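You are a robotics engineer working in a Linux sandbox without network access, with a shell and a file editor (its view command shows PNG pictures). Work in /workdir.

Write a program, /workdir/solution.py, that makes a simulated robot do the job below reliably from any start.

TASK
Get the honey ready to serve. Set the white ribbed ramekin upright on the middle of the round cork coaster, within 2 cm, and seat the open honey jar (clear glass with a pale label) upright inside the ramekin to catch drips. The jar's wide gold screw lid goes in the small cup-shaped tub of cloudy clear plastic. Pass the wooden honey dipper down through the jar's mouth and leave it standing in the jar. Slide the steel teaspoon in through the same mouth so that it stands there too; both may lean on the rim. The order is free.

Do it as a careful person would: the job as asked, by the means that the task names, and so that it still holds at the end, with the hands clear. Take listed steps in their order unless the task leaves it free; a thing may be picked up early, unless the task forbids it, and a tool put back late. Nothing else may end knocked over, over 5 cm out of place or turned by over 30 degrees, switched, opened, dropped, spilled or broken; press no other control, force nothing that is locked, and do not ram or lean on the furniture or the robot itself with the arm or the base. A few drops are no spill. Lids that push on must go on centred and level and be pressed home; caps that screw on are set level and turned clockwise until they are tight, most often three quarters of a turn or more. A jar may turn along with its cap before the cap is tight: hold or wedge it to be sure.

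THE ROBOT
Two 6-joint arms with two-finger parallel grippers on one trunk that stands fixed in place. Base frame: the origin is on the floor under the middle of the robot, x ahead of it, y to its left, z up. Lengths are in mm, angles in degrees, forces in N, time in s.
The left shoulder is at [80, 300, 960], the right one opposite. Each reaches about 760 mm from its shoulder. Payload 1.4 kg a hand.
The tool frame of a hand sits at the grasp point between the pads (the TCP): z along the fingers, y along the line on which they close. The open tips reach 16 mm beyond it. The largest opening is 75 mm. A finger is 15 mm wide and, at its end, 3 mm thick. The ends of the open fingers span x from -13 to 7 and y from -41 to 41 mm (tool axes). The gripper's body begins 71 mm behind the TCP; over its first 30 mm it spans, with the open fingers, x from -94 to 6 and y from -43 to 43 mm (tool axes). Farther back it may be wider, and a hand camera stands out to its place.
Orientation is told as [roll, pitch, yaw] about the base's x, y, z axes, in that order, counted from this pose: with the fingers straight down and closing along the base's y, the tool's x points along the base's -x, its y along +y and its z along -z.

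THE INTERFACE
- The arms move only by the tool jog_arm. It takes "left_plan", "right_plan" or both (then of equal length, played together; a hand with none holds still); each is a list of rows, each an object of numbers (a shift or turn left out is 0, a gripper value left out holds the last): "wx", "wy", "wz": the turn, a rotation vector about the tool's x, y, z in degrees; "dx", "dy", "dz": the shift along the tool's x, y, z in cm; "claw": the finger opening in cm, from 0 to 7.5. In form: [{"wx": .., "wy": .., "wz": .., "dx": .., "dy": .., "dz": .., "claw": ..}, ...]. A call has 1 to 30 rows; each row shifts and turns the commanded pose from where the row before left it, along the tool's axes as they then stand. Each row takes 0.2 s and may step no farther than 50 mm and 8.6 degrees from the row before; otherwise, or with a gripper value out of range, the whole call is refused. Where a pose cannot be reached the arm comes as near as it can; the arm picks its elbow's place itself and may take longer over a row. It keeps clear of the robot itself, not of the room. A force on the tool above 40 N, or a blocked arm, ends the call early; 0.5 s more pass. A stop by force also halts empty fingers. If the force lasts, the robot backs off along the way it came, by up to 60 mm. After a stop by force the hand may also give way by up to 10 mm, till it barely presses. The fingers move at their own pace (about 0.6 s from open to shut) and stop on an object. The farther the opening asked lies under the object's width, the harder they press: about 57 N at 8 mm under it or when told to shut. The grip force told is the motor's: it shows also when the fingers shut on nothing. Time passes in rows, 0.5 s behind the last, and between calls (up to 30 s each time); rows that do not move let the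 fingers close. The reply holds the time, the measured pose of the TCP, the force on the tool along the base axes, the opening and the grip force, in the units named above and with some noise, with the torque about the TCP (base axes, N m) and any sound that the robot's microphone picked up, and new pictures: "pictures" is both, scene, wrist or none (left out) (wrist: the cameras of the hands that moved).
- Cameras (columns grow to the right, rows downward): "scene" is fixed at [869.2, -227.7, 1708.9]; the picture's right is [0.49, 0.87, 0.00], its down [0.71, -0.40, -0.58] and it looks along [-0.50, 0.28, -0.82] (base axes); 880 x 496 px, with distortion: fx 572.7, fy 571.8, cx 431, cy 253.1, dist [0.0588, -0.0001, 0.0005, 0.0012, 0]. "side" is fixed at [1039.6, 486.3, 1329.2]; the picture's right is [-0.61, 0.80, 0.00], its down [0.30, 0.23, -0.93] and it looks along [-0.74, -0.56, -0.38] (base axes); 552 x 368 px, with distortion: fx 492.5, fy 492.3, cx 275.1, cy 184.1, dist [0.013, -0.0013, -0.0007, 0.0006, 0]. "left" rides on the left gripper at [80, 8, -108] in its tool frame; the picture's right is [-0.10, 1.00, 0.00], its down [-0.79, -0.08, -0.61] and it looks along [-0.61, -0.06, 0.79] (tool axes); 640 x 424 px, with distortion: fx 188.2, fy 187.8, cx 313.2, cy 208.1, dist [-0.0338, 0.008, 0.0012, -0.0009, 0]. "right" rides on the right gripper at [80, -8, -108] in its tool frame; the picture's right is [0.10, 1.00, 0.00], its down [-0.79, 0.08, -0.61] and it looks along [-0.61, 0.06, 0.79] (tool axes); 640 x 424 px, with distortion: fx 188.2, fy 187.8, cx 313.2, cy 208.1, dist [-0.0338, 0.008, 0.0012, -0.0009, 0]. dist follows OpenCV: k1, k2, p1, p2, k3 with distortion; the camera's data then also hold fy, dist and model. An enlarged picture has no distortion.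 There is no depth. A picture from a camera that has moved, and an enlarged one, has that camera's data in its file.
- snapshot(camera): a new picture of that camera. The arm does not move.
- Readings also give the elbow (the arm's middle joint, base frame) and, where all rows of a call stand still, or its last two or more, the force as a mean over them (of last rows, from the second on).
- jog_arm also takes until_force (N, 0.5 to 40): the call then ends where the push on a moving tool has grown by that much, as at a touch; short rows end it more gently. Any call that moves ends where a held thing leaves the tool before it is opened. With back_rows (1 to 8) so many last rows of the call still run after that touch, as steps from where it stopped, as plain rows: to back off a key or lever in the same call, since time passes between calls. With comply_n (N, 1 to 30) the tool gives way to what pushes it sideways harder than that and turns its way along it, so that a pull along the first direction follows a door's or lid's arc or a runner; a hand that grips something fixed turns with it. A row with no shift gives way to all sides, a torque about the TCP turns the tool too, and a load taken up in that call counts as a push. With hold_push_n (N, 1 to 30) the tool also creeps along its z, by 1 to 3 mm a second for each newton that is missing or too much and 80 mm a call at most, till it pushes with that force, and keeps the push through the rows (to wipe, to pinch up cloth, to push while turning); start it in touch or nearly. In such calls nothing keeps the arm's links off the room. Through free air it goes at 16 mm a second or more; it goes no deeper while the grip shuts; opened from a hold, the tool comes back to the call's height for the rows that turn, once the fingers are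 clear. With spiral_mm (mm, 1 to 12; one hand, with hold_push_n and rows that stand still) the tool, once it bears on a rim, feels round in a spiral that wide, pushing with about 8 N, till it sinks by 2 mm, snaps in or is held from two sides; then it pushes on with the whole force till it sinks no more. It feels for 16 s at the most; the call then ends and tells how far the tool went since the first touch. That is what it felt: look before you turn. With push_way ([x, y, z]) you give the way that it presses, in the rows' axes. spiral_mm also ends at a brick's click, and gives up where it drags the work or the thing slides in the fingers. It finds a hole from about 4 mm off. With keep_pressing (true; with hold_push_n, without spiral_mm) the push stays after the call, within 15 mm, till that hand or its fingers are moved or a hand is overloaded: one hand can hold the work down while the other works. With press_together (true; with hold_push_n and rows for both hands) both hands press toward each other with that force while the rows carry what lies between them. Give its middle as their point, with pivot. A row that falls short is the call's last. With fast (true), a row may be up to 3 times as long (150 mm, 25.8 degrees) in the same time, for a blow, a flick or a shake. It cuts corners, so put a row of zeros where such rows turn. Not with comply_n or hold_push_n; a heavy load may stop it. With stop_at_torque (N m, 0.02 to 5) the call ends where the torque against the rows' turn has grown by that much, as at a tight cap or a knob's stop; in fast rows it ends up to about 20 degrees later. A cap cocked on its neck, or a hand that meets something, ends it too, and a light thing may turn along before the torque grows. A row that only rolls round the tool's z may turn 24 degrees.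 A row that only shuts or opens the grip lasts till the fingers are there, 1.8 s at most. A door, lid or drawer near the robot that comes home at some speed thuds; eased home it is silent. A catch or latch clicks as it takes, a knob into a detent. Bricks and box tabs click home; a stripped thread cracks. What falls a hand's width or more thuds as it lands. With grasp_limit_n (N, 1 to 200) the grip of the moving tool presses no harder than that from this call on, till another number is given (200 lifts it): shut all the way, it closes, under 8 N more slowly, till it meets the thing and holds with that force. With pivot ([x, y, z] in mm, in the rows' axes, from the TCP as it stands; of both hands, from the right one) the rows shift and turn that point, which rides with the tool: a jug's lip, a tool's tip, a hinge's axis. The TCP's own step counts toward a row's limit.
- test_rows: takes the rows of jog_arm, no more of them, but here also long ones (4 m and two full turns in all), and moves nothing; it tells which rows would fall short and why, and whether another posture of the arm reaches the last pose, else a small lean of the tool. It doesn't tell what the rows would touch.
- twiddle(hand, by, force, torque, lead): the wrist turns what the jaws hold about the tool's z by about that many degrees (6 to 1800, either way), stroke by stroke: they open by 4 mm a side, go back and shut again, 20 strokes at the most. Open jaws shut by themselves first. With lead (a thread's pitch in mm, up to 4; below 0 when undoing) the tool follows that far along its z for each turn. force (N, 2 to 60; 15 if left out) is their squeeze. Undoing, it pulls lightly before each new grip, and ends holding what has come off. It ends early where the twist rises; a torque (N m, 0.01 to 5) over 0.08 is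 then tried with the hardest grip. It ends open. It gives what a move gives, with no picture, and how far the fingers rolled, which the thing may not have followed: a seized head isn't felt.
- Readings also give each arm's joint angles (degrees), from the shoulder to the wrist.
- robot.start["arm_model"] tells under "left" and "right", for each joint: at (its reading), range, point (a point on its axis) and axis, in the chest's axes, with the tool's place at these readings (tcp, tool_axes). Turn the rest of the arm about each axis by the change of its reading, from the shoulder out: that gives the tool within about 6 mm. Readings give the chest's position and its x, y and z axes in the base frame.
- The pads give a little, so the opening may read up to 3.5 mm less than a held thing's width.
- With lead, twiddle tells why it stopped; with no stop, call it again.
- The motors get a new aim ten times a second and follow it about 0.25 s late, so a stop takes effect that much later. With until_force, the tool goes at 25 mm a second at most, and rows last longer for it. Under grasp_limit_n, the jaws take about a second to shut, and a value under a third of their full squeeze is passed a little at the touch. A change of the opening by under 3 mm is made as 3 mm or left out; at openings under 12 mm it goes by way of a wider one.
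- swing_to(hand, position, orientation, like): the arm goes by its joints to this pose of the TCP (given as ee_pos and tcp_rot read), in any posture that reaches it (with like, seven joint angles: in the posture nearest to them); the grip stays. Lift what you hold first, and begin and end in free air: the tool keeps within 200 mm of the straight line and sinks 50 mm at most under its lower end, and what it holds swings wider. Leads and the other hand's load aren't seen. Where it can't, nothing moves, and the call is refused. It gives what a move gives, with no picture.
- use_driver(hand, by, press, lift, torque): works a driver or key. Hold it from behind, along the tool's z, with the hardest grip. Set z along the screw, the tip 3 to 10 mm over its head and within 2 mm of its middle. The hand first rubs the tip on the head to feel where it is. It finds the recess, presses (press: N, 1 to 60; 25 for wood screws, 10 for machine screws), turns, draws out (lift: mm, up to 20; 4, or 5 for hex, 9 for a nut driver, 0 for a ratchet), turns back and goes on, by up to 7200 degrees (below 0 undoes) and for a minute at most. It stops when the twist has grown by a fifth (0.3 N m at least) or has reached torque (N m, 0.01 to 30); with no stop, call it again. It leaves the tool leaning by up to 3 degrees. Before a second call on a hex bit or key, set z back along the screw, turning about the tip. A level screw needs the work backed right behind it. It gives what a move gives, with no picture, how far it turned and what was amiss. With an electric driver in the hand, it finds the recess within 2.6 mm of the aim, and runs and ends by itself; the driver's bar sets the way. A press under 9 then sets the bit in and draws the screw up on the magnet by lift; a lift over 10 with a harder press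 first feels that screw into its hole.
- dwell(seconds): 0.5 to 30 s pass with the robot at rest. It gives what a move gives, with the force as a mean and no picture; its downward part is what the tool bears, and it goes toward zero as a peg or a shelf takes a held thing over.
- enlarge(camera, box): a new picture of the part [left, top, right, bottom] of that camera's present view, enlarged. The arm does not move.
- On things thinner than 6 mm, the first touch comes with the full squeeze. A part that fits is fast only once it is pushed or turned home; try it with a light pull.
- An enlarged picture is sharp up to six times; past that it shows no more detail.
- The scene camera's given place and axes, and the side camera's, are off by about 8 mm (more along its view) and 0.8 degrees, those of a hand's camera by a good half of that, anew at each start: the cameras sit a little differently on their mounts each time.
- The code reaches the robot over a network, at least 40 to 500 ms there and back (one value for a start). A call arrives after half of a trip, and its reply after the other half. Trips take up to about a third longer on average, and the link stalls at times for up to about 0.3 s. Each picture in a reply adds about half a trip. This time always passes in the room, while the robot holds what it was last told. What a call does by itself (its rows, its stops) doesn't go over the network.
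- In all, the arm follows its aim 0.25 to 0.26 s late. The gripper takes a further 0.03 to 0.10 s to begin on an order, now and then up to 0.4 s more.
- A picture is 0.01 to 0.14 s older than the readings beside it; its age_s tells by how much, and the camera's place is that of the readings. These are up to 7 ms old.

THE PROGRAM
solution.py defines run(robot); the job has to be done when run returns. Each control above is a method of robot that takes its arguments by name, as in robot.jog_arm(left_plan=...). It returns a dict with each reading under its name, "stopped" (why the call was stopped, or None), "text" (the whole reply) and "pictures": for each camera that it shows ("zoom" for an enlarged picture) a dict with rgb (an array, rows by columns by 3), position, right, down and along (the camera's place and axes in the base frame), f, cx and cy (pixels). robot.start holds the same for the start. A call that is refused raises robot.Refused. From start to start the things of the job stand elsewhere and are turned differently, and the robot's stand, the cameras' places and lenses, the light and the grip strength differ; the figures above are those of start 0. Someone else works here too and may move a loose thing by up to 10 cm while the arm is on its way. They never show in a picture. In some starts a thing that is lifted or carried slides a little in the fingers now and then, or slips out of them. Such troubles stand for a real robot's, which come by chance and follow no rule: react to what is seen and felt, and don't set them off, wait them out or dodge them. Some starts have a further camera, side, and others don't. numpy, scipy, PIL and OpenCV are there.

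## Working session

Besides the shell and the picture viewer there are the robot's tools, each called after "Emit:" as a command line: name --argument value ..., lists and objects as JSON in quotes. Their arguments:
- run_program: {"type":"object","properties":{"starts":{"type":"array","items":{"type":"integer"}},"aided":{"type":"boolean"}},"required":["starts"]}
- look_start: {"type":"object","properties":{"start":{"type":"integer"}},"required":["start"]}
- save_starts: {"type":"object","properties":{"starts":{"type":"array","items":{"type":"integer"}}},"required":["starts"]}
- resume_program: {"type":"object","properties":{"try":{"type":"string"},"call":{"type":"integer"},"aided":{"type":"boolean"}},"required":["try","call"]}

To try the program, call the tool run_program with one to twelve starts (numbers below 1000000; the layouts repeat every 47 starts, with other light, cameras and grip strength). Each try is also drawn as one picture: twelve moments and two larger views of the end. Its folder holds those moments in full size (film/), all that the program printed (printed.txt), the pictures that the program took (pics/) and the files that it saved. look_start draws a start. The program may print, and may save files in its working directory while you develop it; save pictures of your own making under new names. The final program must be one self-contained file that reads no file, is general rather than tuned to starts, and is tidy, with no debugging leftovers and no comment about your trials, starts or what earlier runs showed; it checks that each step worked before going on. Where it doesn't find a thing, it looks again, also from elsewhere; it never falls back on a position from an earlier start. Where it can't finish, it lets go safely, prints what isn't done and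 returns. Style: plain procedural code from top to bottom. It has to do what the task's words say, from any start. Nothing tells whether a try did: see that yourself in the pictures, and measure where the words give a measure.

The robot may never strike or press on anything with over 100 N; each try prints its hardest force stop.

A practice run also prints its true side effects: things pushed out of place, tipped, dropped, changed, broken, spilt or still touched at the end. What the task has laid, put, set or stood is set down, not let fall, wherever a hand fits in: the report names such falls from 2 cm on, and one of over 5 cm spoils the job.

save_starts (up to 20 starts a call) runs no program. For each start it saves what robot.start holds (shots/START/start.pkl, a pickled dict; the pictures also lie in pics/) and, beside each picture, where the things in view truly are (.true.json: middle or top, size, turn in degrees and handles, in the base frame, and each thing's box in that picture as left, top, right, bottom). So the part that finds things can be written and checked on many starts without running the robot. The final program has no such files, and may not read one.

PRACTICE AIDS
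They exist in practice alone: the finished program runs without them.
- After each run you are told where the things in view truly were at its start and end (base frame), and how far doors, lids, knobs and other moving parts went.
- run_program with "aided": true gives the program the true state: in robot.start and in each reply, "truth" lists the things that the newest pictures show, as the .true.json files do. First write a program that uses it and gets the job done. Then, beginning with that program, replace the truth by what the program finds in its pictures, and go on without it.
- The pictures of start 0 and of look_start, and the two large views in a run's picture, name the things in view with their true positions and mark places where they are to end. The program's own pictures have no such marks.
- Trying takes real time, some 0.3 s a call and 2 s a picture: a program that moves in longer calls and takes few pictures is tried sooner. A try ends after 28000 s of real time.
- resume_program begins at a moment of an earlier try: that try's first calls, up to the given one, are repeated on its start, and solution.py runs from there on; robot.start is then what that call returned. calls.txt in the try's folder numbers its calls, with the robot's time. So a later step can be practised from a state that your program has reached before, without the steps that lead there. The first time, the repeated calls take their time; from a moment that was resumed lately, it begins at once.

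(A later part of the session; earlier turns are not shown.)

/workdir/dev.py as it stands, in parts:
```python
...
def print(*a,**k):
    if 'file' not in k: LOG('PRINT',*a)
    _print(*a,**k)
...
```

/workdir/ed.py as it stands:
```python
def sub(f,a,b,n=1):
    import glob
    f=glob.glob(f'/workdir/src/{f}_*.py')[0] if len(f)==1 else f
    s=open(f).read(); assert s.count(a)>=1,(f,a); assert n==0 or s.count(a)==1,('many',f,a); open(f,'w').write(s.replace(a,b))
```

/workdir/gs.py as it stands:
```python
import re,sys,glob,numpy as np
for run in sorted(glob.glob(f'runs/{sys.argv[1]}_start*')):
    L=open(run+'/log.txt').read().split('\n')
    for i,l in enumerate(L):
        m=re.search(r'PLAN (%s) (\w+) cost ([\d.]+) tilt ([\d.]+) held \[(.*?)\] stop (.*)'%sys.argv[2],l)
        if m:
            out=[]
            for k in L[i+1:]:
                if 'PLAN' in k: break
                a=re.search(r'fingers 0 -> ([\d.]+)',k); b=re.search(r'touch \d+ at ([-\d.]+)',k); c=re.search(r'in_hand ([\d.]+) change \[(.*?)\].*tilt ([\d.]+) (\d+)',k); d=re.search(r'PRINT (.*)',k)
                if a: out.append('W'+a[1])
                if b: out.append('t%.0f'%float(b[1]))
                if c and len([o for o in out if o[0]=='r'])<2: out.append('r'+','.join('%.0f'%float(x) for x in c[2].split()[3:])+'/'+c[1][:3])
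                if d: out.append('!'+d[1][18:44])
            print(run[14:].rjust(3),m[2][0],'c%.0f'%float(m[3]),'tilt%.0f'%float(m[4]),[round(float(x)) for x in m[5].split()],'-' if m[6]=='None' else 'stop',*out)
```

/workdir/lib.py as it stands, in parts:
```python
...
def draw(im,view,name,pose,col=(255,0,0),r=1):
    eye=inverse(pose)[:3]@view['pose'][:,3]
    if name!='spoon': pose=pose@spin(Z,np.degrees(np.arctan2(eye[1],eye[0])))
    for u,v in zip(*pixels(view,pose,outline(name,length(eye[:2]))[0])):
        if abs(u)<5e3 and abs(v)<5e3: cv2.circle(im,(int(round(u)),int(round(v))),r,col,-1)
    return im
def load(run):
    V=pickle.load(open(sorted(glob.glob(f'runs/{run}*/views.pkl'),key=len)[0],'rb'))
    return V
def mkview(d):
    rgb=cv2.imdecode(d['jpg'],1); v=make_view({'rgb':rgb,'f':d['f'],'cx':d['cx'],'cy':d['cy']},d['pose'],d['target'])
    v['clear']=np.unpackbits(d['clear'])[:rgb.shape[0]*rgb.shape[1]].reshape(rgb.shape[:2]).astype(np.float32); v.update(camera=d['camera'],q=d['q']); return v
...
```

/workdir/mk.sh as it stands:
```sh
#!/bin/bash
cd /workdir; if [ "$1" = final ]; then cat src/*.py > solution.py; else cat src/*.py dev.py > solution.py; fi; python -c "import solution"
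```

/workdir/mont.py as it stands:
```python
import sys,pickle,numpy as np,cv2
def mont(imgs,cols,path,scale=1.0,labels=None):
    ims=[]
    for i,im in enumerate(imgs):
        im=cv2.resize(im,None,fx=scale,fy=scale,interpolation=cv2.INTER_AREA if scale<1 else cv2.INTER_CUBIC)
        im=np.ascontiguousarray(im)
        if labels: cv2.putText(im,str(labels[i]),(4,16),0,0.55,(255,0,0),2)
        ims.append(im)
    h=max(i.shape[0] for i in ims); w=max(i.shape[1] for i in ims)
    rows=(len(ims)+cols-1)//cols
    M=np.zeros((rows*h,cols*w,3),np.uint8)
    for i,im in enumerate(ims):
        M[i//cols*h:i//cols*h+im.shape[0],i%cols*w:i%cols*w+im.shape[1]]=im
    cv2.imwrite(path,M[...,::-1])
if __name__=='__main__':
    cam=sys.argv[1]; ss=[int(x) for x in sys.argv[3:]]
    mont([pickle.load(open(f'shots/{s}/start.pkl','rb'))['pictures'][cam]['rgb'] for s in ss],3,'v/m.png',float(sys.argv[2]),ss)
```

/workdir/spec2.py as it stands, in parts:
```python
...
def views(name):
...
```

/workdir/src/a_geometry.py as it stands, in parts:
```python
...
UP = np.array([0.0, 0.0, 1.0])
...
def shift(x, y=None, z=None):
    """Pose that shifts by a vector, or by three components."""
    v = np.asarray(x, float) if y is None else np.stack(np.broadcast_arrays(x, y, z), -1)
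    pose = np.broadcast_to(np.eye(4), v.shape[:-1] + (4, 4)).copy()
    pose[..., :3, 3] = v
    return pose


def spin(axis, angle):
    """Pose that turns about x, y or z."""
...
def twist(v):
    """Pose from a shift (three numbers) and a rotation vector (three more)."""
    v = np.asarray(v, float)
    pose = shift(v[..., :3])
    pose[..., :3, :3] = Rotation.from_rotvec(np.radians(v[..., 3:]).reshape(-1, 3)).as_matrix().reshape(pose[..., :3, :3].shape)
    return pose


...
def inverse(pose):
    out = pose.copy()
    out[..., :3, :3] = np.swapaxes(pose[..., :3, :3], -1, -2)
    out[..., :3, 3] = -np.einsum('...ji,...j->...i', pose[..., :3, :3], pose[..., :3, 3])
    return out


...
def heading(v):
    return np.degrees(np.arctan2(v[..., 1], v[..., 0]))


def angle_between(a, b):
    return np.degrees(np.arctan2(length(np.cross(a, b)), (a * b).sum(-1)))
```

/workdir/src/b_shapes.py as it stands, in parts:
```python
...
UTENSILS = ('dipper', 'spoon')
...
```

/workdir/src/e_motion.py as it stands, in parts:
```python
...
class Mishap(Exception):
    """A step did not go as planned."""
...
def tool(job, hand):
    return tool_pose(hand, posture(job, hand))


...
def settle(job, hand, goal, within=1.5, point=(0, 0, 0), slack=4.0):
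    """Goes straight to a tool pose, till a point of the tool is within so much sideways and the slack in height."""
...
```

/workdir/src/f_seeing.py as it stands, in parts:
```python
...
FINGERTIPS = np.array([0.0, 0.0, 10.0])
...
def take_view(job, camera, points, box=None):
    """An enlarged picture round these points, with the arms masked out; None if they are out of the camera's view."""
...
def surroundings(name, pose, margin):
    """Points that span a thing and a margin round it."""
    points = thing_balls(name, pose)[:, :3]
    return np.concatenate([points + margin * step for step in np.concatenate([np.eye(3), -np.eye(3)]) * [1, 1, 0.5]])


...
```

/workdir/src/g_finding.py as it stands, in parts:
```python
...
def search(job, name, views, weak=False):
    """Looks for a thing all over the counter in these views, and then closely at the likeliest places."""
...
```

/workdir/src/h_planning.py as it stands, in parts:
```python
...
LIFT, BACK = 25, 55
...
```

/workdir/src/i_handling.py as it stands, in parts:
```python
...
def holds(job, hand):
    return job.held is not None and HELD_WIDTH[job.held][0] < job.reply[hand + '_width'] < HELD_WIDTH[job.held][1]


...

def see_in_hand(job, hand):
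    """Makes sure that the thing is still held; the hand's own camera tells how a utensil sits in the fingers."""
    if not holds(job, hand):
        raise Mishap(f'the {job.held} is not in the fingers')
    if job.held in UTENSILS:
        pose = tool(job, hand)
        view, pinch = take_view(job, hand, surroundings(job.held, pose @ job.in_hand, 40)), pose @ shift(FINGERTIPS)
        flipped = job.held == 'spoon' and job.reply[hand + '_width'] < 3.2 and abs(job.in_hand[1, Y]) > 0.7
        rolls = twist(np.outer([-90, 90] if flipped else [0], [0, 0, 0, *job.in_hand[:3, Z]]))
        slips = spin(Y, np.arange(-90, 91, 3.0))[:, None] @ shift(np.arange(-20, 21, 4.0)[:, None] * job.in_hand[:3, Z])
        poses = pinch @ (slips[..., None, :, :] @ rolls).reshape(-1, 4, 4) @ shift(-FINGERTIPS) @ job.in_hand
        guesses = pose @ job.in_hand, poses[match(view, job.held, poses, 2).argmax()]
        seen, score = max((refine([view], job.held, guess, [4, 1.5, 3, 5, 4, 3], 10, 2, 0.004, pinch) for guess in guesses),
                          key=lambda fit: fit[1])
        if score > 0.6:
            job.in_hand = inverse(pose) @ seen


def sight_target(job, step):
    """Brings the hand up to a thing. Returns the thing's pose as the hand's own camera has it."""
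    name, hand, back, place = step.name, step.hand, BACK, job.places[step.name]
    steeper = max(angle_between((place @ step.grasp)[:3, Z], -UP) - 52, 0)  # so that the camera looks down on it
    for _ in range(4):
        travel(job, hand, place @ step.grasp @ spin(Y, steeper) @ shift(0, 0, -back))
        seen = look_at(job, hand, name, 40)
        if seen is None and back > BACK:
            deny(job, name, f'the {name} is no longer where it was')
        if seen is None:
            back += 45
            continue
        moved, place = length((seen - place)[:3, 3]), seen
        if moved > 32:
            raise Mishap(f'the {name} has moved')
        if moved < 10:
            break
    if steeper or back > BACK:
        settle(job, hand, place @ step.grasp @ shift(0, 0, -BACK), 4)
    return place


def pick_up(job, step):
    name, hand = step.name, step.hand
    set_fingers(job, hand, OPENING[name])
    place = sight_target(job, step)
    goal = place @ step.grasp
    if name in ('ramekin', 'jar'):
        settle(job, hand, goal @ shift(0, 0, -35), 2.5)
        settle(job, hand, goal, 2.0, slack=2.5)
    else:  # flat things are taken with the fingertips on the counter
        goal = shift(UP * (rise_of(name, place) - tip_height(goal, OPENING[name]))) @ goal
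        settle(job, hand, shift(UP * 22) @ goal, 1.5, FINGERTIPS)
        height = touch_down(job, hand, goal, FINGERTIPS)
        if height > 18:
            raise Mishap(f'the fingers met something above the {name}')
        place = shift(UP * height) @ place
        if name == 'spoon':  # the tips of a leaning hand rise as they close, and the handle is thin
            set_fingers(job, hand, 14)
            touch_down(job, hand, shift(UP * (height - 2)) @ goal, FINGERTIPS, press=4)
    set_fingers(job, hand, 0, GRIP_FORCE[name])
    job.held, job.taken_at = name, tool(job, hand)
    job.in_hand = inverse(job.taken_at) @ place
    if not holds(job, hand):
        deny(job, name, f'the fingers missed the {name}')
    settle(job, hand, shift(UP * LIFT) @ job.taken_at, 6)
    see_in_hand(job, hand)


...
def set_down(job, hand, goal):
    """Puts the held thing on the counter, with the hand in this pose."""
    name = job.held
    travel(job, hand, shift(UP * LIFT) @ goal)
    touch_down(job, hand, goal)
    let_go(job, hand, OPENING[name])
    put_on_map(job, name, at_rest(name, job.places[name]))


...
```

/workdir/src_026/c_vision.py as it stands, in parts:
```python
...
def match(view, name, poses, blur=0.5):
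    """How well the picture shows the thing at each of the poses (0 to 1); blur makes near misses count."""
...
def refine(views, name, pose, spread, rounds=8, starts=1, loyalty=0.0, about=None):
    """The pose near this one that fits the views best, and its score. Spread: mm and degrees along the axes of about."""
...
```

```bash
cd /workdir && python3 gs.py 028 spoon | grep -v '^ *5 ' | cut -c1-170; grep -h 'in_hand' runs/02[78]_*/log.txt | python3 -c "
import sys,re,numpy as np
for l in sys.stdin:
    m=re.search(r'in_hand ([\d.]+) change \[([^\]]*)\] err \[([^\]]*)\] tilt ([\d.]+) (\S+) w ([\d.]+)',l)
    c=np.array(m[2].split(),float)
    if np.linalg.norm(c[3:])>20: print(m[1],c[3:].round(),'err',np.array(m[3].split(),float).round(),'w',m[6],end=' | ')
"
```

```text
 13 l c5 tilt10 [-8, 0, -47] - t2 t2 W7.8 r1,0,4/0.8 r-0,14,-0/0.6 t5
 20 l c17 tilt20 [-10, 0, 13] stop t1 t1 W4.8 r4,1,8/0.6 t5
 20 r c6 tilt20 [-8, 1, -49] - t1 t1 W7.8 r2,-1,-4/0.7 r1,2,-8/0.7 t1
 21 l c52 tilt46 [-7, 2, -20] stop t6 t-0 W2.1 r33,-105,-77/0.6 t11
 21 r c31 tilt25 [-9, -2, -18] stop !spoon is no longer where i
 21 r c36 tilt38 [-8, -3, -19] stop t22 !fingers met something abov
 21 l c36 tilt40 [-6, 0, -53] stop !spoon has moved.
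 21 l c36 tilt40 [-6, 0, -53] stop t9 t1 W6.2 r0,0,0/0.5 t11
 21 r c33 tilt25 [-9, -2, -18] stop t8 t0 W2.1 r-38,-70,88/0.6 t4
 21 r c35 tilt26 [-9, -3, -16] stop t3 t-1 W2.1 r6,25,117/0.7 t3
 21 r c35 tilt26 [-9, -3, -16] stop t4 t-0 W2.1 r-31,-73,86/0.6 t5
 21 r c34 tilt26 [-9, -3, -16] stop t2 t-1 W2.1 r0,0,0/0.4 t4
 21 r c35 tilt26 [-9, -3, -16] stop t4 t-1 W2.3 r-0,14,113/0.6 t3
 21 r c34 tilt26 [-9, -3, -16] stop t4 t-0 W2.1 r5,38,109/0.7 t3
 21 r c34 tilt26 [-9, -3, -16] stop t4 t-1 W2.3 r-26,-66,87/0.6 t4 !n is not at the jar.
 22 l c14 tilt31 [-8, 1, -11] stop t2 t1 W2.0 r-14,-1,80/0.7 t8
 22 l c9 tilt20 [-9, 0, -12] stop t7 t1 W6.4 r3,0,-11/0.8 t8
 22 r c3 tilt20 [-8, 0, -49] - t-1 t1 W7.7 r-0,3,4/0.6 r-0,-0,1/0.7 t1
 25 l c10 tilt13 [-10, 0, 13] stop t2 t1 W4.7 r0,0,0/0.5 t3
 25 r c3 tilt20 [-8, 0, -49] - !spoon is no longer where i
 25 r c3 tilt20 [-8, 0, -49] - t4 t2 W7.8 r3,1,-8/0.7 r-0,1,-4/0.7 t-2 !right arm cannot reach the t8
 25 r c5 tilt20 [-8, 0, -49] - t2 t2 W7.8 !right arm stopped: stopped
 25 r c5 tilt20 [-8, 0, -49] - t1 t2 W8.2 r3,2,-2/0.7 r-0,-0,1/0.7 t-2
 26 l c18 tilt8 [-8, 2, -45] - t2 t0 W1.9 r-63,79,-72/0.6 r2,-0,-1/0.6 !spoon does not go down int t1
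 26 l c20 tilt8 [-8, 2, -45] - t8 t1 W1.9 r-58,79,-74/0.6 r20,2,0/0.8 t38 !spoon does not go down int t1
 26 l c36 tilt19 [-9, 2, -16] stop t9 t-0 W1.9 r0,0,0/0.6 t2
 26 l c37 tilt16 [-9, 2, -15] stop t3 t-0 W2.1 r44,-84,-78/0.6 t-1
 26 l c38 tilt16 [-9, 2, -15] stop t2 t-0 W5.8 r-4,-2,-1/0.6 t1
 26 l c43 tilt16 [-9, 2, -15] stop t3 t-0 W2.1 r39,-78,-82/0.6 t-1
 26 l c40 tilt16 [-9, 2, -15] stop t1 t-0 W5.9 r-4,0,10/0.7 t-1
 26 l c40 tilt16 [-9, 2, -15] stop t2 t0 W5.8 r-4,-2,5/0.7 t1
 26 l c17 tilt11 [-8, 1, -47] - t0 t1 W7.8 r-0,-0,2/0.7 r1,-1,-2/0.7 t3
 27 l c12 tilt11 [-9, 0, -16] stop t7 t1 W5.7 r-2,-3,3/0.6 t5
 27 l c6 tilt20 [-8, 0, -49] - t5 t1 W7.5 r2,1,-11/0.8 r2,-3,-3/0.7 t2
 28 l c11 tilt30 [-7, 0, -51] stop t2 t1 W7.5 r0,0,0/0.4 t9
 28 r c2 tilt10 [-8, 0, -47] - t-2 t1 W8.2 r-1,3,3/0.8 r0,-2,-0/0.6 t-1
 30 l c11 tilt13 [-10, 0, 13] stop t2 t0 W4.8 r0,0,0/0.5 t5
 30 r c3 tilt20 [-8, 0, -49] - t0 t2 W7.6 r1,0,-2/0.8 r-0,-2,1/0.7 t-2
 31 l c18 tilt40 [-6, 0, -37] stop t1 t2 W7.6 r2,-3,3/0.6 t5
 31 r c3 tilt10 [-8, 0, -47] - t2 t2 W8.0 r1,-0,-2/0.6 r-0,0,-1/0.7 t4
  7 l c11 tilt20 [-9, 0, -12] stop t1 t1 W6.2 r1,1,-13/0.4 t5
  7 r c3 tilt20 [-8, 0, -49] - t0 t2 W7.4 r-2,3,15/0.8 r1,3,-1/0.7 t1
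0.69 [ 4. 24. -0.] err [ 1. -5. -0.] w 7.7 | 0.92 [-10. -78.   0.] err [ -5. -21.  -3.] w 5.6 | 0.93 [ 17. -29.   1.] err [-0. 22. -2.] w 6.2 | 0.69 [  33. -105.  -77.] err [-3.  8.  5.] w 2.1 | 0.64 [-38. -70.  88.] err [-4. 12. -4.] w 2.1 | 0.72 [  6.  25. 117.] err [ 10.  18. -10.] w 2.1 | 0.62 [-31. -73.  86.] err [ 3. 13.  1.] w 2.1 | 0.66 [ -0.  14. 113.] err [ 11.  14. -11.] w 2.3 | 0.74 [  5.  38. 109.] err [ 19.  16. -20.] w 2.1 | 0.61 [-26. -66.  87.] err [-1. 18.  3.] w 2.1 | 0.79 [-14.  -1.  80.] err [ 0.  5. -0.] w 2.0 | 0.61 [-71.  46. -78.] err [52. 22. 37.] w 1.2 | 0.66 [-63.  79. -72.] err [ -2. -36. -55.] w 1.9 | 0.6 [-58.  79. -74.] err [ 16. -33. -70.] w 1.9 | 0.87 [20.  2.  0.] err [ 40.  14. -58.] w 1.9 | 0.74 [32. -6.  1.] err [  1. -10. -57.] w 1.9 | 0.73 [23. -3.  3.] err [ -6.   4. -49.] w 1.9 | 0.62 [ 44. -84. -78.] err [-10.  -2.  -9.] w 2.1 | 0.66 [ 39. -78. -82.] err [-8.  1. -7.] w 2.1 | 0.66 [ 8. 64. -2.] err [32. 23. 16.] w 7.6 | 0.71 [-2. 35. -1.] err [11. -1.  1.] w 7.7 | 
```

```bash
cd /workdir && python3 - <<'E'
from ed import sub
s=open('src/i_handling.py').read()
a=s.index('def see_in_hand('); b=s.index('def sight_target(')
s=s[:a]+'''def check_grip(job, hand):
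    if not holds(job, hand):
        raise Mishap(f'the {job.held} is not in the fingers')


def see_in_hand(job, hand):
    """Makes sure that the thing is still held; the hand's own camera tells how a utensil sits in the fingers."""
    check_grip(job, hand)
    if job.held not in UTENSILS:
        return
    name, pose = job.held, tool(job, hand)
    view, pinch = take_view(job, hand, surroundings(name, pose @ job.in_hand, 40)), pose @ shift(FINGERTIPS)
    from_pinch = shift(-FINGERTIPS) @ job.in_hand
    guesses = [(pose @ job.in_hand, 0.6)]  # each with the score that it needs
    if name == 'dipper' or job.reply[hand + '_width'] > 3.2:  # it may have swung or slid
        slips = spin(Y, np.arange(-90, 91, 3.0))[:, None] @ shift(np.arange(-20, 21, 4.0)[:, None] * from_pinch[:3, Z])
        poses = pinch @ slips.reshape(-1, 4, 4) @ from_pinch
        guesses.append((poses[match(view, name, poses, 2).argmax()], 0.63))
    elif abs(from_pinch[1, Y]) > 0.7:  # the spoon has rolled over onto the flats of its handle
        handle = from_pinch[:3, :3] @ [-0.17, 0, 0.985]
        guesses = [(pinch @ twist([0, 0, 0, *(roll * handle)]) @ from_pinch, 0) for roll in (-90, 90)]
    best = 0
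    for guess, need in guesses:
        seen, score = refine([view], name, guess, [4, 1.5, 3, 5, 4, 3], 10, 2, 0.004, pinch)
        if score - need > best:
            best, job.in_hand = score - need, inverse(pose) @ seen


'''+s[b:]
open('src/i_handling.py','w').write(s)
sub('i','''    settle(job, hand, shift(UP * LIFT) @ job.taken_at, 6)
    see_in_hand(job, hand)
''','''    settle(job, hand, shift(UP * LIFT) @ job.taken_at, 6)
    check_grip(job, hand)
''')
sub('i','''    name = job.held
    for leeway in''','''    name = job.held
    see_in_hand(job, hand)
    for leeway in''')
E
cat > t27.py <<'E'
from lib import *
ds=[];ims=[];lab=[]
for run in sorted(glob.glob('runs/02[4-8]_start*')):
    try: V=pickle.load(open(run+'/views.pkl','rb'))
    except Exception: continue
    for d in V:
        if d['who']=='see_in_hand' and d['held']=='spoon':
            h=d['camera']
            if d['width'][h]<3.2 and abs(d['in_hand'][1,Y])>0.7 and inverse(d['in_hand'])[2,3]<-33 and len(ims)<12:
                v=mkview(d); job=SimpleNamespace(held='spoon',in_hand=d['in_hand'].copy(),reply={h+'_width':d['width'][h]})
                globals().update(take_view=lambda *a:v,tool=lambda j,hh:d['tools'][hh])
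                see_in_hand.__globals__.update(take_view=lambda *a:v,tool=lambda j,hh:d['tools'][hh])
                see_in_hand(job,h); P=d['tools'][h]@job.in_hand; t=d['truth']['spoon']; P0=d['tools'][h]@d['in_hand']
                print(run[5:],d['call'],'score',match(v,'spoon',P).round(2),'err',(P[:3,3]-t['centre']).round(),'before',(P0[:3,3]-t['centre']).round(),'yaw',heading(P[:3,Z]).round(),t['yaw'],'el',(90-angle_between(P[:3,Z],UP)).round(),t['foot_top_z'])
                im=draw(v['rgb'].astype(np.uint8).copy(),v,'spoon',P); k=300/max(im.shape[:2]); ims.append(cv2.resize(im,None,fx=k,fy=k,interpolation=cv2.INTER_AREA)); lab.append(run[5:]+' '+str(d['call']))
mont(ims,4,'v/m.png',1.0,lab)
E
python3 t27.py
```

```text
026_start10 400 score 0.87 err [-3. -1.  3.] before [ 0.  3. -2.] yaw 109.0 111.0 el 8.0 [910.0, 952.0]
026_start10 403 score 0.85 err [-7. 10.  6.] before [5. 6. 5.] yaw 165.0 171.0 el -72.0 [1020.0, 1163.0]
026_start10 427 score 0.45 err [ 1. 18. -1.] before [ 6.  0. -2.] yaw 111.0 172.0 el -76.0 [941.0, 1084.0]
026_start10 429 score 0.73 err [-12.  12.   7.] before [ 4.  1. -2.] yaw 156.0 169.0 el -70.0 [1026.0, 1169.0]
026_start10 435 score 0.65 err [  8.  23. -17.] before [ 7.  3. -0.] yaw 88.0 -162.0 el -79.0 [1026.0, 1166.0]
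026_start10 476 score 0.24 err [-15. -15.   1.] before [11. -2. -1.] yaw -149.0 138.0 el -72.0 [917.0, 1058.0]
026_start16 317 score 0.79 err [ 1.  1. 17.] before [ 4. -1. -2.] yaw -48.0 -50.0 el 10.0 [912.0, 954.0]
026_start16 322 score 0.78 err [ 5. -7. 16.] before [14.  5.  3.] yaw -19.0 66.0 el -86.0 [1025.0, 1164.0]
026_start16 347 score 0.34 err [-8.  1. -0.] before [10.  2. -0.] yaw -126.0 62.0 el -82.0 [917.0, 1057.0]
026_start16 349 score 0.69 err [-51.  25.  31.] before [-45.  26.  19.] yaw 154.0 63.0 el -9.0 [1026.0, 1166.0]
026_start19 340 score 0.89 err [ 2.  2. 12.] before [ 2.  6. -2.] yaw -71.0 -68.0 el 14.0 [909.0, 951.0]
026_start19 378 score 0.86 err [ 3. -2.  1.] before [ 8.  6. -2.] yaw -82.0 -80.0 el 6.0 [910.0, 952.0]
```

View /workdir/v/m.png

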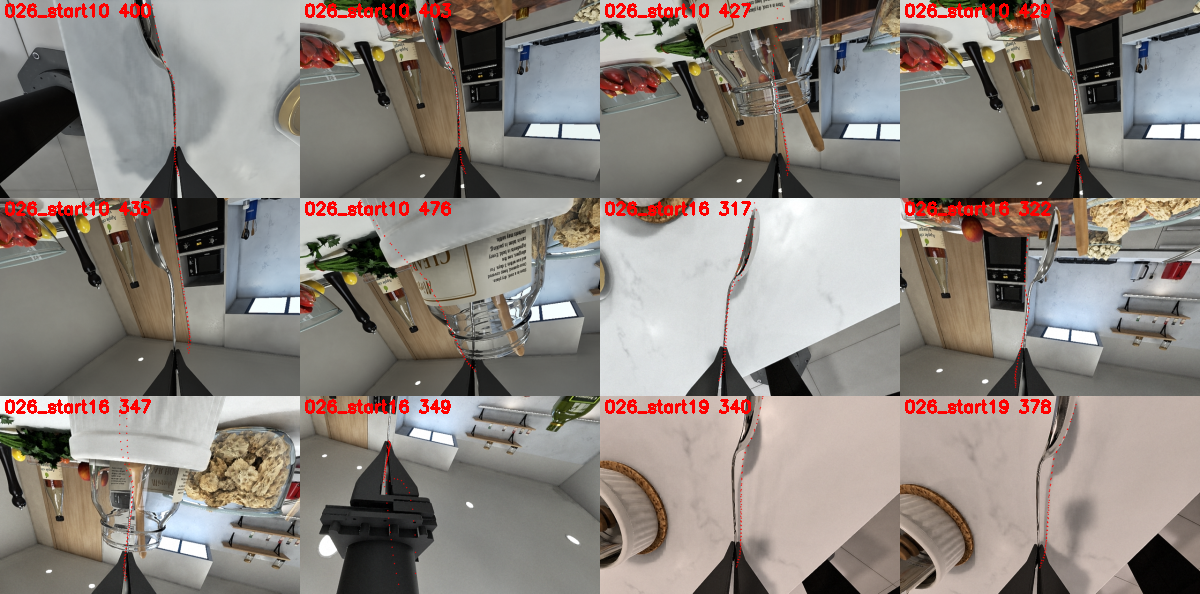

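```bash
cd /workdir && python3 - <<'E'
from ed import sub
sub('i','''    guesses = [(pose @ job.in_hand, 0.6)]  # each with the score that it needs
    if name == 'dipper' or job.reply[hand + '_width'] > 3.2:  # it may have swung or slid
''','''    guesses = [(pose @ job.in_hand, 0.6)]  # each with the score that it needs
    edge_on = name == 'spoon' and job.reply[hand + '_width'] < 3.2
    if not edge_on:  # it may have swung or slid
''')
sub('i','[4, 1.5, 3, 5, 4, 3], 10, 2','[1, 1.5, 1, 3, 0, 3] if edge_on else [4, 1.5, 3, 5, 4, 3], 10, 2')
E
python3 t27.py | sed -n '1p;7p;11p;12p'; ./mk.sh; cp -r src src_029
```

```text
026_start10 400 score 0.85 err [-4.  0.  6.] before [ 0.  3. -2.] yaw 113.0 111.0 el 10.0 [910.0, 952.0]
026_start16 317 score 0.77 err [ 1.  1. 22.] before [ 4. -1. -2.] yaw -48.0 -50.0 el 11.0 [912.0, 954.0]
026_start19 340 score 0.79 err [ 0.  7. 10.] before [ 2.  6. -2.] yaw -69.0 -68.0 el 11.0 [909.0, 951.0]
026_start19 378 score 0.77 err [1. 4. 5.] before [ 8.  6. -2.] yaw -81.0 -80.0 el 10.0 [910.0, 952.0]
```

Emit:
run_program --starts '[1,2,3,21,5,32,33,34,35,36,37,38]' --aided true

```text
start 1: the program ran to its end; ended at 927 s after 880 calls; force stops 0; side effects: none; picture: runs/029_start1/film.png
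truly, at the start (base frame, mm): ramekin middle [651.0, -302.0, 923.0], turned -146.0 degrees; coaster middle [726.0, -164.0, 903.0], turned 175.0 degrees; honey jar middle [528.0, -119.0, 948.0], turned 70.0 degrees; lid middle [560.0, 10.0, 907.0], turned -90.0 degrees; clear plastic tub middle [715.0, -20.0, 936.0], turned -36.0 degrees; honey dipper middle [521.0, -264.0, 912.0], turned -87.0 degrees; honey jar top [528.0, -119.0, 904.0], turned 70.0 degrees; teaspoon middle [635.0, 255.0, 907.0], turned 35.0 degrees; parsley sprig middle [762.0, -478.0, 909.0], turned 94.0 degrees; parsley sprig middle [812.0, -435.0, 909.0], turned 86.0 degrees
truly, at the end (base frame, mm): ramekin middle [727.0, -161.0, 929.0], turned -104.0 degrees; coaster middle [726.0, -164.0, 903.0], turned 175.0 degrees; honey jar middle [729.0, -163.0, 962.0], turned 54.0 degrees; lid middle [715.0, -22.0, 919.0], turned -90.0 degrees; clear plastic tub middle [715.0, -22.0, 936.0], turned -33.0 degrees; honey dipper middle [729.0, -158.0, 981.0], turned -75.0 degrees; honey jar top [729.0, -163.0, 918.0], turned 54.0 degrees; teaspoon middle [733.0, -164.0, 980.0], turned -177.0 degrees
Trying again: the right arm stopped: it cannot follow.
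Trying again: the right arm stopped: it cannot follow.
Trying again: the ramekin cannot be brought to its place as it is held.
Not done: the spoon is not at the jar.

start 2: the program ran to its end; ended at 916 s after 728 calls; force stops 0; side effects: honey jar tipped; honey jar was dropped, not set down; picture: runs/029_start2/film.png
truly, at the start (base frame, mm): ramekin middle [662.0, -315.0, 923.0], turned 75.0 degrees; coaster middle [691.0, -116.0, 903.0], turned -132.0 degrees; honey jar middle [516.0, -103.0, 948.0], turned -127.0 degrees; lid middle [560.0, 10.0, 907.0], turned -90.0 degrees; clear plastic tub middle [685.0, 77.0, 936.0], turned 46.0 degrees; honey dipper middle [542.0, -236.0, 912.0], turned 69.0 degrees; honey jar top [516.0, -103.0, 904.0], turned -127.0 degrees; teaspoon middle [671.0, 184.0, 907.0], turned -177.0 degrees; parsley sprig middle [762.0, -478.0, 909.0], turned 94.0 degrees; parsley sprig middle [812.0, -435.0, 909.0], turned 86.0 degrees
truly, at the end (base frame, mm): ramekin middle [696.0, -116.0, 929.0], turned 74.0 degrees; coaster middle [691.0, -116.0, 903.0], turned -132.0 degrees; honey jar middle [612.0, -45.0, 935.0], turned 158.0 degrees; lid middle [686.0, 77.0, 911.0], turned -79.0 degrees; clear plastic tub middle [686.0, 77.0, 936.0], turned 46.0 degrees; honey dipper middle [542.0, -236.0, 912.0], turned 69.0 degrees; honey jar top [596.0, -86.0, 935.0], turned 158.0 degrees; teaspoon middle [671.0, 184.0, 907.0], turned -177.0 degrees
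Trying again: the right arm cannot reach there.
Trying again: the right arm stopped: stopped in row 5 (right hand): the held thing left the tool; the commanded pose is now the measured one.
Trying again: the right arm cannot reach there.
Trying again: the right arm stopped: stopped in row 9 (right hand): the held thing left the tool; the commanded pose is now the measured one.
Trying again: the right arm cannot reach there.
Trying again: the right arm cannot reach there.
Trying again: the right arm cannot reach there.
Trying again: the right arm cannot reach there.
Trying again: the right arm cannot reach there.
Trying again: the right arm cannot reach there.
Trying again: the right arm cannot reach there.
Trying again: the right arm cannot reach there.
Trying again: the right arm cannot reach there.
Trying again: the right arm cannot reach there.
Trying again: the right arm cannot reach there.
Not done: the jar is not at the ramekin.
Not done: the dipper is not at the jar.
Not done: the spoon is not at the jar.

start 3: the program ran to its end; ended at 654 s after 541 calls; force stops 0; side effects: none; picture: runs/029_start3/film.png
truly, at the start (base frame, mm): ramekin middle [706.0, -158.0, 923.0], turned -177.0 degrees; coaster middle [645.0, -24.0, 903.0], turned 6.0 degrees; honey jar middle [514.0, -5.0, 948.0], turned 4.0 degrees; lid middle [560.0, 110.0, 907.0], turned -90.0 degrees; clear plastic tub middle [722.0, 104.0, 936.0], turned -82.0 degrees; honey dipper middle [587.0, -288.0, 912.0], turned -129.0 degrees; honey jar top [514.0, -5.0, 904.0], turned 4.0 degrees; teaspoon middle [555.0, 350.0, 907.0], turned 30.0 degrees; parsley sprig middle [762.0, -378.0, 909.0], turned 94.0 degrees; parsley sprig middle [812.0, -335.0, 909.0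], turned 86.0 degrees
truly, at the end (base frame, mm): ramekin middle [648.0, -28.0, 929.0], turned -148.0 degrees; coaster middle [645.0, -24.0, 903.0], turned 6.0 degrees; honey jar middle [649.0, -26.0, 962.0], turned 8.0 degrees; lid middle [722.0, 102.0, 919.0], turned -93.0 degrees; clear plastic tub middle [723.0, 102.0, 936.0], turned -84.0 degrees; honey dipper middle [650.0, -18.0, 985.0], turned -117.0 degrees; honey jar top [649.0, -26.0, 918.0], turned 8.0 degrees; teaspoon middle [642.0, -33.0, 984.0], turned -2.0 degrees

start 21: the program ran to its end; ended at 744 s after 673 calls; force stops 0; side effects: none; picture: runs/029_start21/film.png
truly, at the start (base frame, mm): ramekin middle [637.0, -191.0, 923.0], turned -178.0 degrees; coaster middle [686.0, -67.0, 903.0], turned 109.0 degrees; honey jar middle [515.0, -8.0, 948.0], turned 89.0 degrees; lid middle [560.0, 110.0, 907.0], turned -90.0 degrees; clear plastic tub middle [708.0, 96.0, 936.0], turned -180.0 degrees; honey dipper middle [594.0, -58.0, 912.0], turned -90.0 degrees; honey jar top [515.0, -8.0, 904.0], turned 89.0 degrees; teaspoon middle [692.0, 249.0, 907.0], turned 57.0 degrees; parsley sprig middle [762.0, -378.0, 909.0], turned 94.0 degrees; parsley sprig middle [812.0, -335.0, 909.0], turned 86.0 degrees
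truly, at the end (base frame, mm): ramekin middle [690.0, -67.0, 929.0], turned -174.0 degrees; coaster middle [686.0, -67.0, 903.0], turned 109.0 degrees; honey jar middle [693.0, -69.0, 962.0], turned 77.0 degrees; lid middle [708.0, 96.0, 911.0], turned -73.0 degrees; clear plastic tub middle [708.0, 96.0, 936.0], turned -179.0 degrees; honey dipper middle [692.0, -63.0, 983.0], turned -42.0 degrees; honey jar top [693.0, -69.0, 918.0], turned 77.0 degrees; teaspoon middle [696.0, -70.0, 980.0], turned 160.0 degrees
Trying again: the dipper cannot be brought to its place as it is held.
Trying again: the right arm cannot reach there.
Trying again: the right arm stopped: stopped in row 2 (right hand): the held thing left the tool; the commanded pose is now the measured one.

start 5: the program ran to its end; ended at 452 s after 393 calls; force stops 0; side effects: none; picture: runs/029_start5/film.png
truly, at the start (base frame, mm): ramekin middle [582.0, -197.0, 923.0], turned 49.0 degrees; coaster middle [616.0, -34.0, 903.0], turned 129.0 degrees; honey jar middle [452.0, -33.0, 948.0], turned 1.0 degrees; lid middle [460.0, 110.0, 907.0], turned -90.0 degrees; clear plastic tub middle [570.0, 110.0, 936.0], turned 72.0 degrees; honey dipper middle [441.0, -240.0, 912.0], turned -108.0 degrees; honey jar top [452.0, -33.0, 904.0], turned 1.0 degrees; teaspoon middle [522.0, 363.0, 907.0], turned 57.0 degrees; parsley sprig middle [662.0, -378.0, 909.0], turned 94.0 degrees; parsley sprig middle [712.0, -335.0, 909.0], turned 86.0 degrees
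truly, at the end (base frame, mm): ramekin middle [618.0, -35.0, 929.0], turned 88.0 degrees; coaster middle [616.0, -34.0, 903.0], turned 129.0 degrees; honey jar middle [619.0, -36.0, 962.0], turned -10.0 degrees; lid middle [571.0, 110.0, 911.0], turned -81.0 degrees; clear plastic tub middle [570.0, 110.0, 936.0], turned 72.0 degrees; honey dipper middle [616.0, -27.0, 985.0], turned -102.0 degrees; honey jar top [619.0, -36.0, 918.0], turned -10.0 degrees; teaspoon middle [611.0, -41.0, 983.0], turned -10.0 degrees

start 32: the program ran to its end; ended at 537 s after 444 calls; force stops 0; side effects: none; picture: runs/029_start32/film.png
truly, at the start (base frame, mm): ramekin middle [624.0, -161.0, 923.0], turned 87.0 degrees; coaster middle [583.0, -33.0, 903.0], turned 172.0 degrees; honey jar middle [461.0, 17.0, 948.0], turned -165.0 degrees; lid middle [460.0, 110.0, 907.0], turned -90.0 degrees; clear plastic tub middle [628.0, 164.0, 936.0], turned -179.0 degrees; honey dipper middle [462.0, -293.0, 912.0], turned -4.0 degrees; honey jar top [461.0, 17.0, 904.0], turned -165.0 degrees; teaspoon middle [582.0, 301.0, 907.0], turned 33.0 degrees; parsley sprig middle [662.0, -378.0, 909.0], turned 94.0 degrees; parsley sprig middle [712.0, -335.0, 909.0], turned 86.0 degrees
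truly, at the end (base frame, mm): ramekin middle [585.0, -35.0, 929.0], turned 105.0 degrees; coaster middle [583.0, -33.0, 903.0], turned 171.0 degrees; honey jar middle [587.0, -35.0, 962.0], turned -167.0 degrees; lid middle [628.0, 164.0, 911.0], turned -79.0 degrees; clear plastic tub middle [628.0, 164.0, 936.0], turned -179.0 degrees; honey dipper middle [593.0, -30.0, 985.0], turned -120.0 degrees; honey jar top [587.0, -35.0, 918.0], turned -167.0 degrees; teaspoon middle [591.0, -35.0, 980.0], turned 152.0 degrees

start 33: the program ran to its end; ended at 482 s after 383 calls; force stops 0; side effects: none; picture: runs/029_start33/film.png
truly, at the start (base frame, mm): ramekin middle [623.0, -180.0, 923.0], turned -133.0 degrees; coaster middle [629.0, -24.0, 903.0], turned 136.0 degrees; honey jar middle [494.0, -71.0, 948.0], turned -149.0 degrees; lid middle [460.0, 110.0, 907.0], turned -90.0 degrees; clear plastic tub middle [555.0, 106.0, 936.0], turned -170.0 degrees; honey dipper middle [442.0, -183.0, 912.0], turned 163.0 degrees; honey jar top [494.0, -71.0, 904.0], turned -149.0 degrees; teaspoon middle [466.0, 261.0, 907.0], turned 106.0 degrees; parsley sprig middle [662.0, -378.0, 909.0], turned 94.0 degrees; parsley sprig middle [712.0, -335.0, 909.0], turned 86.0 degrees
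truly, at the end (base frame, mm): ramekin middle [631.0, -19.0, 929.0], turned -105.0 degrees; coaster middle [629.0, -24.0, 903.0], turned 136.0 degrees; honey jar middle [634.0, -20.0, 962.0], turned -148.0 degrees; lid middle [555.0, 103.0, 911.0], turned -91.0 degrees; clear plastic tub middle [555.0, 103.0, 936.0], turned -172.0 degrees; honey dipper middle [622.0, -13.0, 985.0], turned -75.0 degrees; honey jar top [634.0, -20.0, 918.0], turned -148.0 degrees; teaspoon middle [629.0, -23.0, 979.0], turned 2.0 degrees

start 34: the program ran to its end; ended at 451 s after 403 calls; force stops 0; side effects: none; picture: runs/029_start34/film.png
truly, at the start (base frame, mm): ramekin middle [603.0, -162.0, 923.0], turned 177.0 degrees; coaster middle [576.0, -31.0, 903.0], turned 133.0 degrees; honey jar middle [431.0, 6.0, 948.0], turned -13.0 degrees; lid middle [460.0, 110.0, 907.0], turned -90.0 degrees; clear plastic tub middle [615.0, 128.0, 936.0], turned 133.0 degrees; honey dipper middle [479.0, -199.0, 912.0], turned 103.0 degrees; honey jar top [431.0, 6.0, 904.0], turned -13.0 degrees; teaspoon middle [448.0, 233.0, 907.0], turned -20.0 degrees; parsley sprig middle [662.0, -378.0, 909.0], turned 94.0 degrees; parsley sprig middle [712.0, -335.0, 909.0], turned 86.0 degrees
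truly, at the end (base frame, mm): ramekin middle [577.0, -30.0, 929.0], turned -157.0 degrees; coaster middle [576.0, -31.0, 903.0], turned 133.0 degrees; honey jar middle [578.0, -31.0, 962.0], turned -16.0 degrees; lid middle [615.0, 128.0, 911.0], turned -76.0 degrees; clear plastic tub middle [615.0, 128.0, 936.0], turned 133.0 degrees; honey dipper middle [575.0, -22.0, 985.0], turned -88.0 degrees; honey jar top [578.0, -31.0, 918.0], turned -16.0 degrees; teaspoon middle [574.0, -38.0, 982.0], turned 12.0 degrees

start 35: the program ran to its end; ended at 638 s after 460 calls; force stops 0; side effects: none; picture: runs/029_start35/film.png
truly, at the start (base frame, mm): ramekin middle [566.0, -204.0, 923.0], turned -36.0 degrees; coaster middle [618.0, -66.0, 903.0], turned 93.0 degrees; honey jar middle [436.0, 10.0, 948.0], turned 2.0 degrees; lid middle [460.0, 110.0, 907.0], turned -90.0 degrees; clear plastic tub middle [614.0, 137.0, 936.0], turned -171.0 degrees; honey dipper middle [438.0, -146.0, 912.0], turned 91.0 degrees; honey jar top [436.0, 10.0, 904.0], turned 2.0 degrees; teaspoon middle [426.0, 289.0, 907.0], turned -109.0 degrees; parsley sprig middle [662.0, -378.0, 909.0], turned 94.0 degrees
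truly, at the end (base frame, mm): ramekin middle [619.0, -65.0, 929.0], turned -26.0 degrees; coaster middle [618.0, -66.0, 903.0], turned 92.0 degrees; honey jar middle [621.0, -67.0, 962.0], turned -16.0 degrees; lid middle [614.0, 137.0, 915.0], turned -85.0 degrees; clear plastic tub middle [614.0, 137.0, 936.0], turned -171.0 degrees; honey dipper middle [627.0, -62.0, 985.0], turned -115.0 degrees; honey jar top [621.0, -67.0, 918.0], turned -16.0 degrees; teaspoon middle [623.0, -70.0, 980.0], turned 139.0 degrees
Trying again: the spoon is no longer where it was.
Trying again: the spoon cannot be brought to its place as it is held.

start 36: the program ran to its end; ended at 425 s after 409 calls; force stops 0; side effects: none; picture: runs/029_start36/film.png
truly, at the start (base frame, mm): ramekin middle [631.0, -197.0, 923.0], turned -51.0 degrees; coaster middle [573.0, 75.0, 903.0], turned 83.0 degrees; honey jar middle [498.0, -81.0, 948.0], turned 86.0 degrees; lid middle [460.0, 110.0, 907.0], turned -90.0 degrees; clear plastic tub middle [600.0, 245.0, 936.0], turned 147.0 degrees; honey dipper middle [444.0, -168.0, 912.0], turned 178.0 degrees; honey jar top [498.0, -81.0, 904.0], turned 86.0 degrees; teaspoon middle [443.0, 359.0, 907.0], turned 121.0 degrees; parsley sprig middle [662.0, -378.0, 909.0], turned 94.0 degrees; parsley sprig middle [712.0, -335.0, 909.0], turned 86.0 degrees
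truly, at the end (base frame, mm): ramekin middle [574.0, 77.0, 929.0], turned -22.0 degrees; coaster middle [573.0, 75.0, 903.0], turned 83.0 degrees; honey jar middle [577.0, 76.0, 962.0], turned 104.0 degrees; lid middle [600.0, 245.0, 916.0], turned -72.0 degrees; clear plastic tub middle [600.0, 245.0, 936.0], turned 148.0 degrees; honey dipper middle [577.0, 85.0, 985.0], turned -105.0 degrees; honey jar top [577.0, 76.0, 918.0], turned 104.0 degrees; teaspoon middle [597.0, 69.0, 988.0], turned -66.0 degrees

start 37: the program ran to its end; ended at 387 s after 387 calls; force stops 0; side effects: none; picture: runs/029_start37/film.png
truly, at the start (base frame, mm): ramekin middle [615.0, -208.0, 923.0], turned 100.0 degrees; coaster middle [618.0, -56.0, 903.0], turned 117.0 degrees; honey jar middle [421.0, -54.0, 948.0], turned 160.0 degrees; lid middle [460.0, 60.0, 907.0], turned -90.0 degrees; clear plastic tub middle [627.0, 143.0, 936.0], turned 87.0 degrees; honey dipper middle [443.0, -234.0, 912.0], turned 121.0 degrees; honey jar top [421.0, -54.0, 904.0], turned 160.0 degrees; teaspoon middle [436.0, 145.0, 907.0], turned 15.0 degrees; parsley sprig middle [662.0, -428.0, 909.0], turned 94.0 degrees; parsley sprig middle [712.0, -385.0, 909.0], turned 86.0 degrees
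truly, at the end (base frame, mm): ramekin middle [621.0, -56.0, 929.0], turned 101.0 degrees; coaster middle [618.0, -56.0, 903.0], turned 117.0 degrees; honey jar middle [623.0, -55.0, 962.0], turned 148.0 degrees; lid middle [627.0, 143.0, 917.0], turned -78.0 degrees; clear plastic tub middle [627.0, 143.0, 936.0], turned 87.0 degrees; honey dipper middle [624.0, -60.0, 981.0], turned 121.0 degrees; honey jar top [623.0, -55.0, 918.0], turned 148.0 degrees; teaspoon middle [618.0, -60.0, 979.0], turned 15.0 degrees

start 38: the program ran to its end; ended at 536 s after 457 calls; force stops 0; side effects: none; picture: runs/029_start38/film.png
truly, at the start (base frame, mm): ramekin middle [552.0, -255.0, 923.0], turned 127.0 degrees; coaster middle [578.0, -68.0, 903.0], turned 82.0 degrees; honey jar middle [445.0, -63.0, 948.0], turned -100.0 degrees; lid middle [460.0, 60.0, 907.0], turned -90.0 degrees; clear plastic tub middle [543.0, 41.0, 936.0], turned -175.0 degrees; honey dipper middle [404.0, -262.0, 912.0], turned -94.0 degrees; honey jar top [445.0, -63.0, 904.0], turned -100.0 degrees; teaspoon middle [460.0, 215.0, 907.0], turned 159.0 degrees; parsley sprig middle [662.0, -428.0, 909.0], turned 94.0 degrees; parsley sprig middle [712.0, -385.0, 909.0], turned 86.0 degrees
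truly, at the end (base frame, mm): ramekin middle [576.0, -68.0, 929.0], turned 141.0 degrees; coaster middle [578.0, -68.0, 903.0], turned 82.0 degrees; honey jar middle [577.0, -65.0, 962.0], turned -105.0 degrees; lid middle [544.0, 44.0, 929.0], turned -75.0 degrees; clear plastic tub middle [543.0, 41.0, 936.0], turned -175.0 degrees; honey dipper middle [578.0, -78.0, 984.0], turned 176.0 degrees; honey jar top [577.0, -65.0, 918.0], turned -105.0 degrees; teaspoon middle [582.0, -69.0, 987.0], turned 76.0 degrees
```

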